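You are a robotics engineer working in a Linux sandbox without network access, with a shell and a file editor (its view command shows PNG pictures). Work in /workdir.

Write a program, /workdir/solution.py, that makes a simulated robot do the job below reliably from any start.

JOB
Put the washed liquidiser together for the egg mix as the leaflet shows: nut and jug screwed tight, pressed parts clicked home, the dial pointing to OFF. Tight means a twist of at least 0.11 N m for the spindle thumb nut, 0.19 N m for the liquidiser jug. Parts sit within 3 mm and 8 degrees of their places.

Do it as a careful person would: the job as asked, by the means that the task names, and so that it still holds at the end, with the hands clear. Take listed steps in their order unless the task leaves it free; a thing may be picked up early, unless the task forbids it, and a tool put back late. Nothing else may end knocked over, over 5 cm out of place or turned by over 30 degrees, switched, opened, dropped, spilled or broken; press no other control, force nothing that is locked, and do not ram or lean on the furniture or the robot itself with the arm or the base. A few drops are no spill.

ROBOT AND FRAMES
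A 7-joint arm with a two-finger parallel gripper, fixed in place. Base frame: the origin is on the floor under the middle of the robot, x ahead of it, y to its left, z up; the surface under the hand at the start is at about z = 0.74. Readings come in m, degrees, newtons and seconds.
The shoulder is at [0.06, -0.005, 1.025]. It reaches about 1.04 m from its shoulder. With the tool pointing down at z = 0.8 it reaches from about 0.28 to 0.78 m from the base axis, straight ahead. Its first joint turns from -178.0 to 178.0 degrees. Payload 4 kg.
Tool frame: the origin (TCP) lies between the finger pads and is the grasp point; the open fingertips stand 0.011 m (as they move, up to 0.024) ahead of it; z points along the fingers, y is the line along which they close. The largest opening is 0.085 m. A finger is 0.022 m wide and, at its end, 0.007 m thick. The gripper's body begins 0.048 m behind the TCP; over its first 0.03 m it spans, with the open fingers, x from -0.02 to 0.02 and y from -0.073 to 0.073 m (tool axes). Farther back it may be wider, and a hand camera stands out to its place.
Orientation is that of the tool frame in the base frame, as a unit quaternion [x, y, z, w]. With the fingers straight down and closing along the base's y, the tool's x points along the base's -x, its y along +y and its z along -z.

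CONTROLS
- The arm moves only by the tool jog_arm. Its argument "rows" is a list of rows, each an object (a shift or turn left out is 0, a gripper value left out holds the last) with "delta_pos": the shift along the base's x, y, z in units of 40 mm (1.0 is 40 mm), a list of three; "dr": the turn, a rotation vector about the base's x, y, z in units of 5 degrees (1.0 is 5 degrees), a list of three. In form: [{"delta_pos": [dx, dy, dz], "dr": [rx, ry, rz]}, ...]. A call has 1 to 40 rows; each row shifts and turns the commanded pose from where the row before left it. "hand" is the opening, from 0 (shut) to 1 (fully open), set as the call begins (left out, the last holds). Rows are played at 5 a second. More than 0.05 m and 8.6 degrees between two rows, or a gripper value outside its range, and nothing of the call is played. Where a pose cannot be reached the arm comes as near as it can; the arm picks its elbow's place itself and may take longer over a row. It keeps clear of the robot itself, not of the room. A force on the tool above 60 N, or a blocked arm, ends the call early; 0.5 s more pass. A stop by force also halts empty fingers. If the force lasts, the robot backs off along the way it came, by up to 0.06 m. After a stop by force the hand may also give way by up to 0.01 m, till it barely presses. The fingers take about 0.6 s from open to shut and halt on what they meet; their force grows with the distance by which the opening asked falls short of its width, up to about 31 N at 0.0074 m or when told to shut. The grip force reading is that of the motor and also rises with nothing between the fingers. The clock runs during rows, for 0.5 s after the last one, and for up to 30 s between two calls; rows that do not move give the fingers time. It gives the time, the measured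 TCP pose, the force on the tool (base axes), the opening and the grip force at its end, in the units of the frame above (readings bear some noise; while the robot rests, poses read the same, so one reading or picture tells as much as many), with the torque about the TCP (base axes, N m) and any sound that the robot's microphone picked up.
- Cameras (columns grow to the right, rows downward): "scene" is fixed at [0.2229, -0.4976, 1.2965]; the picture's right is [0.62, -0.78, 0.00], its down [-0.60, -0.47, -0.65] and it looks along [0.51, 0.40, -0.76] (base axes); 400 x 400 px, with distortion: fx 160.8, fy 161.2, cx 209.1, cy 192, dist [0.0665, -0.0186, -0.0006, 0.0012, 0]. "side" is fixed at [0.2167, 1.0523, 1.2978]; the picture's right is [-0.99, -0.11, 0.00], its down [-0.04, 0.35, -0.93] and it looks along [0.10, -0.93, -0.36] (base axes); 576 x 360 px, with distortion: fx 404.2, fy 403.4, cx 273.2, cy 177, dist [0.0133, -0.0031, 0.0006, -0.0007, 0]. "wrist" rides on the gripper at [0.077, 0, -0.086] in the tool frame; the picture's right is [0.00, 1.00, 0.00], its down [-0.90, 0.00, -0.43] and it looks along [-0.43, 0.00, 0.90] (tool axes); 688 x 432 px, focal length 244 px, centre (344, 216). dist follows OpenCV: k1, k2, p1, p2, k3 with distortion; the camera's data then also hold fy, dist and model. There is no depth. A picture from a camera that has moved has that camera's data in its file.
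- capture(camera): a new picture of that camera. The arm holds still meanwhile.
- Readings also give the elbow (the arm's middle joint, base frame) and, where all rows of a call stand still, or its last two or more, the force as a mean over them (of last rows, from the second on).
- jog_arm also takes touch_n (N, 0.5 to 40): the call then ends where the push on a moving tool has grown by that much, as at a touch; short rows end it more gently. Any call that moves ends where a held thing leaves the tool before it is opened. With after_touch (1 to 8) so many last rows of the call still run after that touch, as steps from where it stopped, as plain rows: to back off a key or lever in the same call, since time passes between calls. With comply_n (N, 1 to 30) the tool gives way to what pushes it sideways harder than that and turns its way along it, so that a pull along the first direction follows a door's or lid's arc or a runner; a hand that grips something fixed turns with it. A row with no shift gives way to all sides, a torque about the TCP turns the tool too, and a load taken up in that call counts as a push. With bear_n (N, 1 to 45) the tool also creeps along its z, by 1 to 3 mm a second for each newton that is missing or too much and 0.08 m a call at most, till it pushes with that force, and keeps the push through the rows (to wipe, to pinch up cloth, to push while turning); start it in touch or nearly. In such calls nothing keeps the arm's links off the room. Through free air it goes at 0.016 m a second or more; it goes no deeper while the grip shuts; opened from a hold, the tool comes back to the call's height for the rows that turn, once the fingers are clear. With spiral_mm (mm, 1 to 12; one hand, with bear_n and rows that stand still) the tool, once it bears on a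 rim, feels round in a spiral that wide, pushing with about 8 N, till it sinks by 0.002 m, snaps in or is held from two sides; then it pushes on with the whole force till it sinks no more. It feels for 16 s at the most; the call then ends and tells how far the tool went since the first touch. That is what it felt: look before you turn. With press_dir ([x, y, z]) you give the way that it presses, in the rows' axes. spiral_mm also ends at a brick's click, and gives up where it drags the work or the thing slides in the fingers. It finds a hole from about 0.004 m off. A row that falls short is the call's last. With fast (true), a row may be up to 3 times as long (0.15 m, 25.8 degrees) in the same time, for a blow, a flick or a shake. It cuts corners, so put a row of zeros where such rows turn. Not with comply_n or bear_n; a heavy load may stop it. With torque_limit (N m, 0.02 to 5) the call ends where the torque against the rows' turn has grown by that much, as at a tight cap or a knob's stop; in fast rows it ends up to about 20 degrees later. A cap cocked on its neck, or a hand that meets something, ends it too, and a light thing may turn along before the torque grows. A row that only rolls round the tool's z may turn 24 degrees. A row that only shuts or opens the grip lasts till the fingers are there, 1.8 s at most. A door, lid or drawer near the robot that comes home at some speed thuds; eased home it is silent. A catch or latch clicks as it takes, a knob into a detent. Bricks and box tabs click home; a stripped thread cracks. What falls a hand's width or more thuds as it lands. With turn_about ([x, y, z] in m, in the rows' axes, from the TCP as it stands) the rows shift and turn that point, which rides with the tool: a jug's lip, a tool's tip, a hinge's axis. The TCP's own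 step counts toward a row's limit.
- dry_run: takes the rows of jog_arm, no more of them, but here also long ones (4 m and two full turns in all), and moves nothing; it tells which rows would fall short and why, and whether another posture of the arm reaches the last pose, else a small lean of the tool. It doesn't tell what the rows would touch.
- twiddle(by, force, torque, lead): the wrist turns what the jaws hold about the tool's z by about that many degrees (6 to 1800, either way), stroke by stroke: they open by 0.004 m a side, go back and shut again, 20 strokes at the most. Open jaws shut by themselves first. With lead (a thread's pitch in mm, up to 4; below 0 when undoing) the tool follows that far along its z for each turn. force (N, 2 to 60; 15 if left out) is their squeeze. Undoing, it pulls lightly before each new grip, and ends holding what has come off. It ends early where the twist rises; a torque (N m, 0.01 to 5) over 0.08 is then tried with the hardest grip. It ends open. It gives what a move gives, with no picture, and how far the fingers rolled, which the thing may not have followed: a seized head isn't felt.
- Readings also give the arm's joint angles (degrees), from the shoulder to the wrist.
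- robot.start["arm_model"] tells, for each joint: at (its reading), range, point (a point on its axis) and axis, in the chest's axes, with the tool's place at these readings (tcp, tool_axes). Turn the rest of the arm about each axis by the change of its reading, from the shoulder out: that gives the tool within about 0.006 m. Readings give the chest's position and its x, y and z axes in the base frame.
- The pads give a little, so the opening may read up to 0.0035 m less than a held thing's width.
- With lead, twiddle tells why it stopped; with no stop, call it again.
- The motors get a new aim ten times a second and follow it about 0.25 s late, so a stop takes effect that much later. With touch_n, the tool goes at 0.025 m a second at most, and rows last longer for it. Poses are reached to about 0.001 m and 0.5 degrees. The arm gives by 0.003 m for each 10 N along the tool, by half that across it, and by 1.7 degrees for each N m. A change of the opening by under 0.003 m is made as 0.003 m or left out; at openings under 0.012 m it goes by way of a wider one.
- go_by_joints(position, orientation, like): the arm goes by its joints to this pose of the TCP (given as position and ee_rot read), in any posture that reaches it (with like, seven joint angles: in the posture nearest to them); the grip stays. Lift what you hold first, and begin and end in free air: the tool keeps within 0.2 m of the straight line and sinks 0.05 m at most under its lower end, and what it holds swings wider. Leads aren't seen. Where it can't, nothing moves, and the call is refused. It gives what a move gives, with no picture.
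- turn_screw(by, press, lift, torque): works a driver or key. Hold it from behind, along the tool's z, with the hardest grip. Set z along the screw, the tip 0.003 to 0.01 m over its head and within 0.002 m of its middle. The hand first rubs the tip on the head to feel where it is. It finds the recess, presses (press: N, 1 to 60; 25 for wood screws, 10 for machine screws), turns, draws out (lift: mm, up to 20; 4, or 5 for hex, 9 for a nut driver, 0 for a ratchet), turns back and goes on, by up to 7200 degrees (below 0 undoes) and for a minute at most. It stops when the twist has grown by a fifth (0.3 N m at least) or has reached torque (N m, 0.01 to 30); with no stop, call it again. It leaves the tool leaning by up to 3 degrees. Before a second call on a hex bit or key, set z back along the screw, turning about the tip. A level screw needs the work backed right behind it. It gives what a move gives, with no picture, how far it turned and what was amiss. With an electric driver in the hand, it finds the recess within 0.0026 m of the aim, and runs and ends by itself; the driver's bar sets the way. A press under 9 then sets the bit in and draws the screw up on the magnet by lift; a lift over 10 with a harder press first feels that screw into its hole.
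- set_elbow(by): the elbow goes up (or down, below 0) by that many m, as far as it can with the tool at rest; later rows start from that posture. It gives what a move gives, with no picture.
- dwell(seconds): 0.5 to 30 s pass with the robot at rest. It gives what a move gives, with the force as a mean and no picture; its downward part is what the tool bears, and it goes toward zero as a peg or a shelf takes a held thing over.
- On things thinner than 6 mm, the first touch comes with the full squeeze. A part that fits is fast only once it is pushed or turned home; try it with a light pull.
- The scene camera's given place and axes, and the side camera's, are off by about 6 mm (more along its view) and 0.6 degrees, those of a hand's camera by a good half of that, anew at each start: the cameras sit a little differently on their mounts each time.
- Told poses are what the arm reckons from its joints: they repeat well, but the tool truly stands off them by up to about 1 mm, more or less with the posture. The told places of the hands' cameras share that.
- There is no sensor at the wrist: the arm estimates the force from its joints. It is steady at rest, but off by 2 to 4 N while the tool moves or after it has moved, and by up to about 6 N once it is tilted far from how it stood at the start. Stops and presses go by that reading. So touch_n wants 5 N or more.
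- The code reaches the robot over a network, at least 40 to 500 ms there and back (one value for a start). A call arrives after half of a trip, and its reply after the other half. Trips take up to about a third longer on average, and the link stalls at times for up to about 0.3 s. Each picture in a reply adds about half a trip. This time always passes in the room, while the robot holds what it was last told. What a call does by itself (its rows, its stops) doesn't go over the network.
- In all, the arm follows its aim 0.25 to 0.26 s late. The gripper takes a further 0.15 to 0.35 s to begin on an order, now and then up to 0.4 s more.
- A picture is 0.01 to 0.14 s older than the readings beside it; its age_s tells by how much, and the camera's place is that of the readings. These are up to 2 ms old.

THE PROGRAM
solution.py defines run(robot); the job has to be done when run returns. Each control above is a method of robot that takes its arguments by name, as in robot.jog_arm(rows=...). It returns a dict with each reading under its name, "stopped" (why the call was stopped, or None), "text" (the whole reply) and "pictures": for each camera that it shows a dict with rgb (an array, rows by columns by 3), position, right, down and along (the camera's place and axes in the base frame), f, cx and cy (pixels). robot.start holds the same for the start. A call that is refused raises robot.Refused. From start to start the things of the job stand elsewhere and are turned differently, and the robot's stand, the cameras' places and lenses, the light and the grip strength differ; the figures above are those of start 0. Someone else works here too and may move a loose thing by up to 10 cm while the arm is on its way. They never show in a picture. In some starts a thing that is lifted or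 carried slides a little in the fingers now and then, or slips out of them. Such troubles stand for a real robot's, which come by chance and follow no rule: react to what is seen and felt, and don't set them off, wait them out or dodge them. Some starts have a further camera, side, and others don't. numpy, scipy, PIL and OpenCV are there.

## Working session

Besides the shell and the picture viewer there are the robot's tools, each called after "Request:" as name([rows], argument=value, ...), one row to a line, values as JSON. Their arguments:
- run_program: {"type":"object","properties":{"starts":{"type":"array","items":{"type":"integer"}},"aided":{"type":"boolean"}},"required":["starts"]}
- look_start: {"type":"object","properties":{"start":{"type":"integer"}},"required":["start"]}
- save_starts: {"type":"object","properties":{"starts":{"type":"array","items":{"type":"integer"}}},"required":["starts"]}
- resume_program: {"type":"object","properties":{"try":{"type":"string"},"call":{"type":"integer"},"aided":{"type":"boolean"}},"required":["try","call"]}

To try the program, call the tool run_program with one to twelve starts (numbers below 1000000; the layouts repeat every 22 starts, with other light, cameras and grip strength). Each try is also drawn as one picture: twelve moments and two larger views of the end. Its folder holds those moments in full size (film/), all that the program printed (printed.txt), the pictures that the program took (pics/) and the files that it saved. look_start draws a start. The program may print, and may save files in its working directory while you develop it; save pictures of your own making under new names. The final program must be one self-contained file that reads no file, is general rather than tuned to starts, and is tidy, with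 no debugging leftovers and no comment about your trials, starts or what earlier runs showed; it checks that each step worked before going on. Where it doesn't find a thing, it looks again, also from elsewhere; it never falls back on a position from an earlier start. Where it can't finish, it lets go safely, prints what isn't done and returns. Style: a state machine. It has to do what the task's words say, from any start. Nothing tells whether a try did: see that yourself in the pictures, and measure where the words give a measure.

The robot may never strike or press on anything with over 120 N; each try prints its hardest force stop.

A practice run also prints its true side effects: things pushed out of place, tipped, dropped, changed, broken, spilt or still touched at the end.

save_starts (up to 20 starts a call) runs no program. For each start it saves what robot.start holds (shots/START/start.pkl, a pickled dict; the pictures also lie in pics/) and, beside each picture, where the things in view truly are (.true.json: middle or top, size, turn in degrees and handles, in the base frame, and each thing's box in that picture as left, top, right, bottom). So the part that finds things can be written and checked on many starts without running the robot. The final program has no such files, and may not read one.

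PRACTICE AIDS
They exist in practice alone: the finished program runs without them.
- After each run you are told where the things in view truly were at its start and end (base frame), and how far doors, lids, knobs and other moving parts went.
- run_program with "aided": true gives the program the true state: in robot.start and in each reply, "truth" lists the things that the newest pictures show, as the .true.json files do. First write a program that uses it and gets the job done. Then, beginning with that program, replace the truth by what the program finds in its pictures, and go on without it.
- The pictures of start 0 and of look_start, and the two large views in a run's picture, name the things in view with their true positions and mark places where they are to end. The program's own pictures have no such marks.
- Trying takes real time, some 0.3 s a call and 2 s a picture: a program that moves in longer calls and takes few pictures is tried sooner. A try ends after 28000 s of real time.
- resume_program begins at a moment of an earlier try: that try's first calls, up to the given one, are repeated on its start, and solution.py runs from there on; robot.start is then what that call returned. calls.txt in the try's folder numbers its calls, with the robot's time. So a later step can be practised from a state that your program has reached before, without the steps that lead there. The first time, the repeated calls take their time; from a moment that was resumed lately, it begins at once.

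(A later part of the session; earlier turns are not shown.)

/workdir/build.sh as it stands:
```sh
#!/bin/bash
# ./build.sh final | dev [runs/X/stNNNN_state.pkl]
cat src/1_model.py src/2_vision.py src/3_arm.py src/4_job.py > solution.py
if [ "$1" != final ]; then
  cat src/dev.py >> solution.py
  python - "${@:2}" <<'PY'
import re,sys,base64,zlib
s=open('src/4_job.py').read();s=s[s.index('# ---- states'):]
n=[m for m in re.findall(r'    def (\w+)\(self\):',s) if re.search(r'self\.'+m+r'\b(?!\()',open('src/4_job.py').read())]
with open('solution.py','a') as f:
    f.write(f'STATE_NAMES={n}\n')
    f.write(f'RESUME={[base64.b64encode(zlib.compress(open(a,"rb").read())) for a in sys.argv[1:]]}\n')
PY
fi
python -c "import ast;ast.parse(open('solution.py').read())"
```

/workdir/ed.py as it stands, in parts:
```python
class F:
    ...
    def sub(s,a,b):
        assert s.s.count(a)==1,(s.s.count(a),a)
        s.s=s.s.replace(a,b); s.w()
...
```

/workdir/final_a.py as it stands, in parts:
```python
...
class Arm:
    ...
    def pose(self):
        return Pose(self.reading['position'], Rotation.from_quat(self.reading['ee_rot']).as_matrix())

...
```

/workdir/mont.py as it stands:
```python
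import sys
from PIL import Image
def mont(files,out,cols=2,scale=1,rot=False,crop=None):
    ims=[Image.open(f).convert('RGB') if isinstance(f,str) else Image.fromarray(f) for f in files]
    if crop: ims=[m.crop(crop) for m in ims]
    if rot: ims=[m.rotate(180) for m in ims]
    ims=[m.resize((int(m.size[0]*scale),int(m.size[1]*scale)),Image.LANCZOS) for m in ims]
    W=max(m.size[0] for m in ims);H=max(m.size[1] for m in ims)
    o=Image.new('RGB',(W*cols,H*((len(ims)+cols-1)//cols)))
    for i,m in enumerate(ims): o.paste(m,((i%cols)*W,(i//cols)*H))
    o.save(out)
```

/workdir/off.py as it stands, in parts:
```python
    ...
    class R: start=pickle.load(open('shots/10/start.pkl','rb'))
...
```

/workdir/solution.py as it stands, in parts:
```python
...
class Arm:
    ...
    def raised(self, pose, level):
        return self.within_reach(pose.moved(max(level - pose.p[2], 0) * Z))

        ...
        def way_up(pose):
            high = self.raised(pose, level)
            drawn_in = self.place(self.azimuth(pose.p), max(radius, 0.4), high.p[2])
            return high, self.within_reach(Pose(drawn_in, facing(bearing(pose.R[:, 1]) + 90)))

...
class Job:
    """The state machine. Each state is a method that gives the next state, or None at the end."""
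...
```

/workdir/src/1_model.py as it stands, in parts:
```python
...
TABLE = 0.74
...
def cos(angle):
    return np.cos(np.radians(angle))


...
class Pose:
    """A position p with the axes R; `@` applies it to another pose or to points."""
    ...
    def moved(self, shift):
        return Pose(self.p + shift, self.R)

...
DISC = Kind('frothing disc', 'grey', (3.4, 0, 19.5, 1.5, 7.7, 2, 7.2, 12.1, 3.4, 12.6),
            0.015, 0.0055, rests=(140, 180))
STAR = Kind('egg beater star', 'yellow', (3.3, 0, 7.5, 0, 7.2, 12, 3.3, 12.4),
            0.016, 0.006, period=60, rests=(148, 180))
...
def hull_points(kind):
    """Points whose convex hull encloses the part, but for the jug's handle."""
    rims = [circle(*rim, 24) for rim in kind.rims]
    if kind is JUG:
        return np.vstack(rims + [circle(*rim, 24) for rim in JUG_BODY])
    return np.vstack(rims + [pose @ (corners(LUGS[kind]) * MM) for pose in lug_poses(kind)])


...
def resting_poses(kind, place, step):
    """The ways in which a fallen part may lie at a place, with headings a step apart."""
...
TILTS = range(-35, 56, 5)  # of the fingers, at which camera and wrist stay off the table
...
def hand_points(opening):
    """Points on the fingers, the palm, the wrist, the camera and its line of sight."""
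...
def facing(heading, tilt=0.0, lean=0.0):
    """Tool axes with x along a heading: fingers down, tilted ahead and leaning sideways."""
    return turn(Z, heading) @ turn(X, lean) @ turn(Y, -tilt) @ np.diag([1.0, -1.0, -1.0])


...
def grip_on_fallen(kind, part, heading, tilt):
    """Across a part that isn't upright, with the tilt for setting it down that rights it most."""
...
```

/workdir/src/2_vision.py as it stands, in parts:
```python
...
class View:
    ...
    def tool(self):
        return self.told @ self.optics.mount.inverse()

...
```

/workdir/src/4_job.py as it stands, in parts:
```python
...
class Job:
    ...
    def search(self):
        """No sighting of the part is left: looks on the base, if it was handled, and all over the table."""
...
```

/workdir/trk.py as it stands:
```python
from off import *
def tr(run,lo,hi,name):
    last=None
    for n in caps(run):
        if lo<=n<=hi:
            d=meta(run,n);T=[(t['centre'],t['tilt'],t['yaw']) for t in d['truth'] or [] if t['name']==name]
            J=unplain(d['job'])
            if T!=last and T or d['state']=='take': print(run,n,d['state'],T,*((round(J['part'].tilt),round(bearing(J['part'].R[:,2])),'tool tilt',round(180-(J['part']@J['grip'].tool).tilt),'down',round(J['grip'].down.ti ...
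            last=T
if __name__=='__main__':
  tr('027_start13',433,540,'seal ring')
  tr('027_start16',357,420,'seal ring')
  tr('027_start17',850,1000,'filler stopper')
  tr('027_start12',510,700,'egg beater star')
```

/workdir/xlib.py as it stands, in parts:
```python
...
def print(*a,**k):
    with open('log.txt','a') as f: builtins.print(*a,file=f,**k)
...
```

View /workdir/v.png

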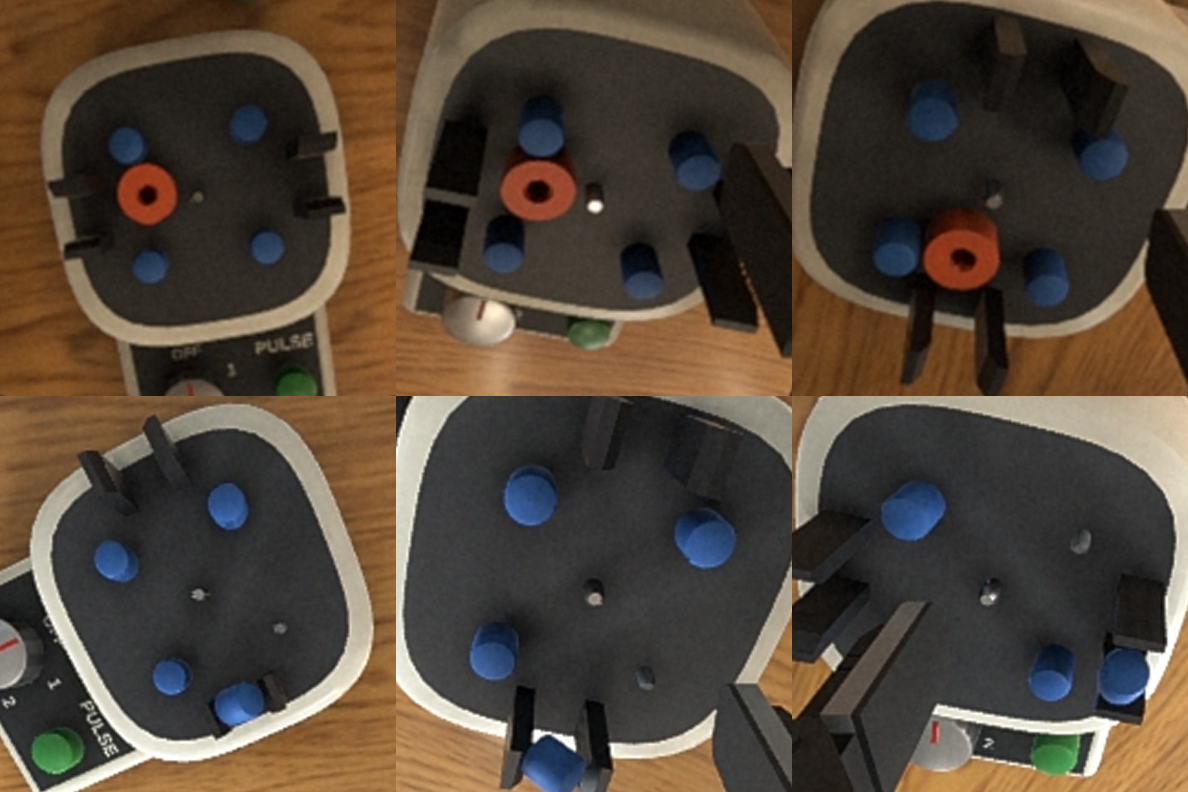

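```bash
cd /workdir && cp -r src src_048 && cat ed.py && python - <<'E'
from ed import F
f=F('1')
f.sub("""    down = min((Pose(0 * Z, facing(0, other) @ tool.R.T) for other in TILTS), key=lambda pose: pose.tilt)
    if down.tilt > part.tilt - 65:
        down = Pose(0 * Z, part.R)
""","""    # A part that can't lie on its side has to pass its tipping point in one go. The hand then lies
    # so flat that it must let go a little above the table.
    tilts, gap = ([80], 0.028) if part.tilt > 170 and min(kind.rests) > 90 else (TILTS, 0)
    down = min((Pose(0 * Z, facing(0, other) @ tool.R.T) for other in tilts), key=lambda pose: pose.tilt)
    if down.tilt > part.tilt - (105 if gap else 65):
        down, gap = Pose(0 * Z, part.R), 0
""")
f.sub("down.moved(-lowest * Z))","down.moved((gap - lowest) * Z))")
E
python - <<'E'
from off import *
for kind in (STAR,DISC):
  for part in resting_poses(kind,np.array([.5,0,TABLE]),30):
    if part.tilt>170:
      for t in (-35,-30,-25):
        g=grip_on_fallen(kind,part,0,t); T=g.down@g.tool
        print(kind.name,t,round(g.down.tilt),round(g.width,3),'hand lowest',(T@hand_points(g.approach))[:,2].min().round(4),'part lowest',(g.down@hull_points(kind))[:,2].min().round(4))
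E
ls runs/048_start75/st044* runs/048_start81/st062*
```

```text
class F:
    def __init__(s,n): s.n=[f for f in __import__('glob').glob('/workdir/src/*.py') if f.split('/')[-1].startswith(n)][0]; s.s=open(s.n).read()
    def sub(s,a,b):
        assert s.s.count(a)==1,(s.s.count(a),a)
        s.s=s.s.replace(a,b); s.w()
    def between(s,a,b,new):
        assert s.s.count(a)==1,(s.s.count(a),a)
        i=s.s.index(a);j=s.s.index(b,i+1);s.s=s.s[:i]+new+s.s[j:]; s.w()
    def w(s): open(s.n,'w').write(s.s)
egg beater star -35 65 0.036 hand lowest 0.0073 part lowest 0.028
egg beater star -30 70 0.036 hand lowest 0.0079 part lowest 0.028
egg beater star -25 75 0.036 hand lowest 0.0082 part lowest 0.028
egg beater star -35 65 0.04 hand lowest 0.0053 part lowest 0.028
egg beater star -30 70 0.04 hand lowest 0.0059 part lowest 0.028
egg beater star -25 75 0.04 hand lowest 0.0062 part lowest 0.028
frothing disc -35 65 0.039 hand lowest 0.0059 part lowest 0.028
frothing disc -30 70 0.039 hand lowest 0.0065 part lowest 0.028
frothing disc -25 75 0.039 hand lowest 0.007 part lowest 0.028
runs/048_start75/st0444_approach.pkl
runs/048_start81/st0622_approach.pkl
runs/048_start81/st0628_take.pkl
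```

```bash
cd /workdir && python - <<'E'
from ed import F
F('1').sub("([80], 0.028)","([80], 0.03)")
E
./build.sh dev runs/048_start75/st0444_approach.pkl runs/048_start81/st0622_approach.pkl
```

```text
(no output)
```

Request:
resume_program(try="048_start75", call=444, aided=true)

```text
start 75: the program ran to its end; ended at 1778 s after 280 calls; force stops 0; side effects: none; picture: runs/049_start75/film.png
truly, at the start (base frame, m): liquidiser base middle [0.437, -0.549, 0.798], turned -45.0 degrees; jug collar middle [0.738, -0.29, 0.765], turned 123.0 degrees; seal ring middle [0.51, -0.156, 0.744], turned 118.0 degrees; frothing disc middle [0.714, -0.144, 0.746], turned 152.0 degrees; egg beater star middle [0.579, -0.349, 0.746], turned -144.0 degrees; drive gear middle [0.422, -0.223, 0.746], turned 120.0 degrees; rubber buffer middle [0.292, -0.325, 0.746], turned 12.0 degrees; rubber buffer middle [0.311, -0.208, 0.746], turned 149.0 degrees; rubber buffer middle [0.335, -0.36, 0.746], turned 142.0 degrees; rubber buffer middle [0.294, -0.437, 0.746], turned 72.0 degrees; spindle thumb nut middle [0.542, -0.397, 0.748], turned 9.0 degrees; liquidiser jug middle [0.17, -0.74, 0.806], turned -34.0 degrees; jug lid middle [0.022, -0.826, 0.754], turned 156.0 degrees; filler stopper middle [0.388, -0.404, 0.752], turned 161.0 degrees; speed dial middle [0.263, -0.593, 0.749], turned 41.0 degrees; pulse button middle [0.325, -0.512, 0.747], turned -40.0 degrees
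truly, at the end (base frame, m): liquidiser base middle [0.437, -0.549, 0.798], turned -45.0 degrees; jug collar middle [0.46, -0.528, 0.863], turned 135.0 degrees; seal ring middle [0.461, -0.528, 0.847], turned -37.0 degrees; liquidiser jug middle [0.473, -0.541, 0.918], turned -45.0 degrees; jug lid middle [0.46, -0.528, 0.99], turned -161.0 degrees; filler stopper middle [0.46, -0.528, 1.007], turned 113.0 degrees; speed dial middle [0.376, -0.583, 0.793], turned -46.0 degrees; pulse button middle [0.411, -0.619, 0.792], turned -93.0 degrees
The liquidiser is put together.
```

```bash
cd /workdir && python sm.py 049; grep -E "^     \. (45[2-9]|46[0-2]) " runs/049_start75/log.txt | cut -c1-200; python - <<'E'
import trk
trk.tr('049_start75',420,560,'egg beater star')
E
ls runs | tail -3; tail -c 300 solution.py | head -c 100
```

```text
049_start75  star@444:at<PUT453><LOST457>ll<INSP470>atuir(0.7)c nut@501:latuin(5.5)gngngnc[2172]. lid@548:lat<PUT562>la jug@576:latu<PUT595>latuijgjgjgjrc[363].. stopper@722:<BACK722><WITHDRAW723>
     . 457 jog {'touch_n': 12} t 989.9 [0.4142, -0.306, 0.817] stopped in row 4: the held thing left the tool; the commanded pose is now the measured one
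     END 15 None real 753
     . 452 jog {'hand': 0.0} t 970.3 [0.5069, -0.4438, 0.7666] F [1.1, -0.3, 2.0] w 0.0399 33.6 j [-26, 64, 12, 61, 21, 62, 70]
     . 453 jog {} t 971.6 [0.5069, -0.4435, 0.7963] F [-0.8, 0.3, -1.9] w 0.0399 33.4 j [-26, 61, 12, 61, 21, 65, 72]
     . 454 jog {} t 977.0 [0.3922, -0.3283, 0.9462] F [1.2, -0.6, -0.9] w 0.0399 34.4 j [-46, 26, -1, 91, 0, 62, 94]
     . 455 go_ {} t 981.2 [0.4132, -0.3056, 0.9459] F [-2.1, -0.9, 0.2] w 0.0399 34.2 j [-41, 27, 1, 91, 0, 62, 27]
     . 456 jog {} t 984.3 [0.4133, -0.3057, 0.9464] F [0.7, -1.4, 1.4] w 0.0399 33.4 j [-120, 67, -84, 138, -32, -26, 89]
     . 457 jog {'touch_n': 12} t 989.9 [0.4142, -0.306, 0.817] F [1.5, -1.8, 2.3] w 0.0257 1.9 j [-128, 114, -64, 137, 13, -31, 109] stopped in row 4: the held thing left the tool; the commanded pose 
     . 458 jog {} t 991.4 [0.4143, -0.3054, 0.9404] F [0.4, -1.8, 0.4] w 0.0 24.1 j [-119, 67, -83, 139, -31, -26, 88]
     . 459 jog {} t 992.2 [0.4141, -0.3058, 0.9402] F [1.0, -1.1, 0.9] w 0.0 24.2 j [-119, 67, -83, 139, -31, -27, 89]
     . 460 jog {'hand': 1.0} t 994.1 [0.4141, -0.306, 0.9402] F [1.0, -1.7, 2.3] w 0.0851 0.1 j [-119, 67, -83, 138, -31, -26, 88]
     . 461 jog {} t 997.4 [0.3722, -0.2702, 0.9409] F [-0.9, 0.8, -0.3] w 0.0851 0.0 j [-44, 21, -4, 102, 2, 57, 23]
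     . 462 go_ {} t 999.4 [0.3729, -0.27, 0.9403] F [-2.2, -1.3, 0.3] w 0.0851 0.0 j [-42, 21, -1, 102, 0, 58, 0]
049_start75 451 take [([0.501, -0.45, 0.747], 180, 81.0)] 180 20 tool tilt 30 down 70 0.04
049_start75 465 locate [([0.469, -0.349, 0.746], 0, 12.0)]
049_start75 487 take [([0.469, -0.349, 0.746], 0, 12.0)] 0 0 tool tilt 0 down 0 0.016
049_start75 494 line_up [([0.459, -0.527, 0.901], 1, 16.0)]
049_start75 501 check [([0.46, -0.527, 0.87], 0, 16.0)]
049_start75 513 take [([0.46, -0.527, 0.87], 0, 16.0)] 0 0 tool tilt 0 down 0 0.02
049_start75 543 check [([0.459, -0.527, 0.87], 0, 17.0)]
049_start75 560 take [([0.459, -0.527, 0.87], 0, 17.0)] 0 0 tool tilt 20 down 0 0.042
048_start84
048_start86
049_start75
450gSXEeS4DqSBdeRLLgOXdA62HedTsw6cL3Lzr9z9YIb0gtuyCAINgiuIyVoHcmccwivY7LQHLje7nA84Nsl7GB6pu70q7ws6th
```

```bash
cd /workdir; python - <<'E'
import re,glob,numpy as np
# lowest elbow in each dev run
out=[]
for f in sorted(glob.glob('runs/04[0-9]*/log.txt')):
    best=(9,)
    for l in open(f):
        m=re.search(r'\. (\d+) (\w+) .* j \[([^\]]*)\]',l)
        if m:
            j=eval(m.group(3)); z=1.025+.4208*np.cos(np.radians(j[1]))
            if z<best[0]: best=(round(z,3),m.group(1),j)
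    out.append((best,f))
for b,f in sorted(out)[:14]: print(f,b)
E
```

```text
runs/049_start75/log.txt (np.float64(0.854), '457', (-128, 114, -64, 137, 13, -31, 109))
runs/048_start81/log.txt (np.float64(1.047), '636', (-113, 87, -66, 129, -33, -22, 128))
runs/048_start75/log.txt (np.float64(1.062), '459', (-106, 85, -65, 129, -24, -26, 114))
runs/043_start112/log.txt (np.float64(1.062), '689', (-54, 85, -62, 131, -12, -56, 83))
runs/048_start66/log.txt (np.float64(1.084), '478', (-50, 82, -22, 28, -23, 52, 76))
runs/044_start110/log.txt (np.float64(1.098), '480', (-48, 80, -18, 28, -20, 52, 68))
runs/044_start123/log.txt (np.float64(1.112), '504', (-96, 78, -6, 22, -11, 61, 42))
runs/046_start125/log.txt (np.float64(1.127), '340', (-25, 76, 1, 23, -1, 81, -10))
runs/044_start116/log.txt (np.float64(1.127), '348', (48, 76, 2, 24, 0, 65, -5))
runs/046_start119/log.txt (np.float64(1.127), '427', (-91, 76, 4, 24, -3, 60, -4))
runs/040_start117/log.txt (np.float64(1.134), '102', (-86, 75, 3, 26, -3, 75, -4))
runs/046_start139/log.txt (np.float64(1.134), '102', (-86, 75, 4, 26, -4, 75, -2))
runs/040_start126/log.txt (np.float64(1.134), '372', (42, 75, 0, 25, 0, 80, -4))
runs/044_start114/log.txt (np.float64(1.134), '79', (-10, 75, 0, 24, 0, 80, 46))
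```

View /workdir/runs/049_start75/film.png

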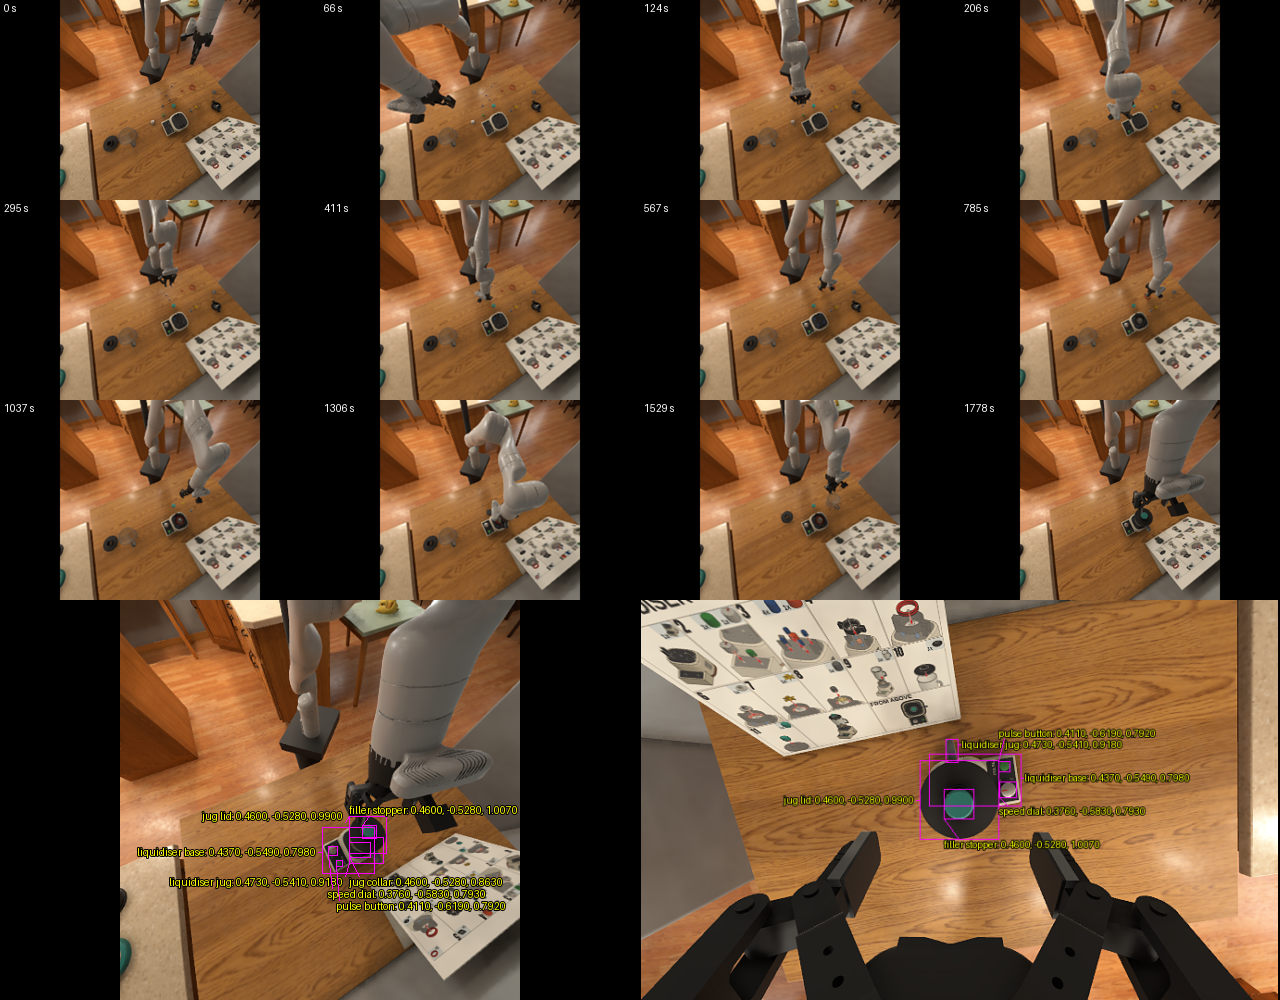

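```bash
cd /workdir && python - <<'E'
from ed import F
F('3').sub("""        def way_up(pose):
            high = self.raised(pose, level)
""","""        def way_up(pose):
            if pose.tilt < 105:  # the joints lay the hand flat, since in rows the elbow would sink
                return [self.raised(pose, level + 0.1)] * 2
            high = self.raised(pose, level)
""")
E
./build.sh dev runs/048_start75/st0444_approach.pkl runs/048_start81/st0622_approach.pkl && cat >> solution.py <<'E'
_choose = Job.choose
Job.choose = lambda s: None if s.kind is STAR else _choose(s)
E
```

```text
(no output)
```

Request:
resume_program(try="048_start75", call=444, aided=true)

```text
start 75: the program ran to its end; ended at 1185 s after 87 calls; force stops 0; side effects: none; picture: runs/050_start75/film.png
truly, at the start (base frame, m): liquidiser base middle [0.437, -0.549, 0.798], turned -45.0 degrees; jug collar middle [0.738, -0.29, 0.765], turned 123.0 degrees; seal ring middle [0.51, -0.156, 0.744], turned 118.0 degrees; frothing disc middle [0.714, -0.144, 0.746], turned 152.0 degrees; egg beater star middle [0.579, -0.349, 0.746], turned -144.0 degrees; drive gear middle [0.422, -0.223, 0.746], turned 120.0 degrees; rubber buffer middle [0.292, -0.325, 0.746], turned 12.0 degrees; rubber buffer middle [0.311, -0.208, 0.746], turned 149.0 degrees; rubber buffer middle [0.335, -0.36, 0.746], turned 142.0 degrees; rubber buffer middle [0.294, -0.437, 0.746], turned 72.0 degrees; spindle thumb nut middle [0.542, -0.397, 0.748], turned 9.0 degrees; liquidiser jug middle [0.17, -0.74, 0.806], turned -34.0 degrees; jug lid middle [0.022, -0.826, 0.754], turned 156.0 degrees; filler stopper middle [0.388, -0.404, 0.752], turned 161.0 degrees; speed dial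 middle [0.263, -0.593, 0.749], turned 41.0 degrees; pulse button middle [0.325, -0.512, 0.747], turned -40.0 degrees
truly, at the end (base frame, m): liquidiser base middle [0.437, -0.549, 0.798], turned -45.0 degrees; jug collar middle [0.459, -0.527, 0.863], turned 136.0 degrees; seal ring middle [0.46, -0.527, 0.847], turned -36.0 degrees; frothing disc middle [0.46, -0.527, 0.857], turned 101.0 degrees; egg beater star middle [0.46, -0.527, 0.87], turned 75.0 degrees; rubber buffer middle [0.459, -0.559, 0.832], turned 23.0 degrees; rubber buffer middle [0.492, -0.527, 0.832], turned 156.0 degrees; spindle thumb nut middle [0.542, -0.397, 0.748], turned 9.0 degrees; liquidiser jug middle [0.17, -0.74, 0.806], turned -34.0 degrees; jug lid middle [0.022, -0.826, 0.754], turned 156.0 degrees; filler stopper middle [0.388, -0.404, 0.752], turned 161.0 degrees; speed dial middle [0.376, -0.583, 0.793], turned -46.0 degrees; pulse button middle [0.411, -0.619, 0.792], turned -93.0 degrees; leaflet middle [0.761, -0.567, 0.873], turned -133.0 degrees
```

```bash
cd /workdir && python sm.py 050; grep -E "^     \. (45[2-9]|46[0-6]) |REFUSED" runs/050_start75/log.txt | cut -c1-220; python - <<'E'
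import trk
trk.tr('050_start75',420,660,'egg beater star')
E
```

```text
050_start75  star@444:at<PUT453>ll<INSP472>atl<INSP500>atuir(-0.2)c
     END 11 None real 200
     . 452 jog {'hand': 0.0} t 972.1 [0.5069, -0.4436, 0.7668] F [0.6, -2.5, 0.4] w 0.0399 33.8 j [-25, 64, 13, 61, 21, 62, 71]
     . 453 jog {} t 973.4 [0.507, -0.4437, 0.7967] F [-0.9, -0.9, -0.2] w 0.0399 33.8 j [-26, 61, 12, 61, 21, 65, 72]
     . 454 jog {} t 981.2 [0.3922, -0.329, 0.9456] F [-1.3, -0.6, 0.9] w 0.0399 33.9 j [-46, 27, -1, 91, 0, 62, 95]
     . 455 go_ {} t 988.9 [0.4134, -0.3057, 1.0463] F [1.2, -1.3, -0.4] w 0.0399 33.6 j [-124, 33, -68, 138, 56, -31, -8]
     . 456 jog {} t 989.7 [0.4133, -0.3058, 1.046] F [1.2, -1.2, -0.2] w 0.0399 33.4 j [-124, 33, -68, 138, 56, -31, -8]
     . 457 jog {'touch_n': 12} t 999.5 [0.4137, -0.3053, 0.8159] F [0.0, -1.7, 3.8] w 0.0399 33.8 j [-100, 82, -28, 137, 58, -67, 47]
     . 458 jog {'touch_n': 5} t 1002.0 [0.4141, -0.3055, 0.7838] F [1.5, -2.0, 3.8] w 0.0399 34.2 j [-100, 87, -26, 134, 60, -68, 48]
     . 459 jog {'hand': 0.682} t 1003.4 [0.4141, -0.3054, 0.7839] F [1.4, -2.0, 3.7] w 0.0581 0.0 j [-100, 87, -26, 134, 60, -68, 48]
     . 460 jog {} t 1004.7 [0.3699, -0.294, 0.7921] F [2.2, -1.8, 1.9] w 0.0581 0.1 j [-107, 86, -21, 138, 68, -68, 48]
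     . 461 jog {} t 1006.7 [0.3708, -0.2944, 0.9402] F [0.8, -1.8, 2.1] w 0.0581 0.0 j [-126, 48, -73, 137, 24, -7, 24]
     . 462 jog {'hand': 1.0} t 1008.4 [0.3708, -0.2943, 0.9397] F [0.6, -1.8, 1.7] w 0.0848 0.0 j [-126, 48, -73, 137, 24, -7, 25]
     . 463 jog {} t 1011.4 [0.3706, -0.2947, 0.9401] F [-0.7, -0.9, 0.7] w 0.0848 0.0 j [-78, 32, -52, 98, 28, 64, -1]
     . 464 go_ {} t 1014.5 [0.3895, -0.2731, 0.9402] F [-2.3, -0.2, -1.4] w 0.0848 0.0 j [-41, 22, -1, 99, 0, 58, 0]
     . 465 jog {} t 1015.7 [0.395, -0.2772, 0.9407] F [-0.1, -0.4, 0.1] w 0.0848 0.0 j [-41, 15, -1, 112, 0, 38, 0]
     . 466 jog {'touch_n': 12} t 1016.6 [0.395, -0.2774, 0.9408] F [0.1, -0.4, 0.4] w 0.0848 0.0 j [-41, 15, -1, 112, 0, 38, 0]
050_start75 451 take [([0.501, -0.45, 0.747], 180, 81.0)] 180 20 tool tilt 30 down 70 0.04
050_start75 467 locate [([0.408, -0.304, 0.746], 0, 134.0)]
050_start75 489 take [([0.408, -0.304, 0.746], 0, 134.0)] 180 10 tool tilt 35 down 65 0.039
050_start75 500 locate [([0.407, -0.304, 0.746], 0, 115.0)]
050_start75 517 take [([0.407, -0.304, 0.746], 0, 115.0)] 0 0 tool tilt 0 down 0 0.016
050_start75 524 line_up [([0.46, -0.526, 0.901], 0, 75.0)]
050_start75 531 check [([0.46, -0.527, 0.87], 0, 75.0)]
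```

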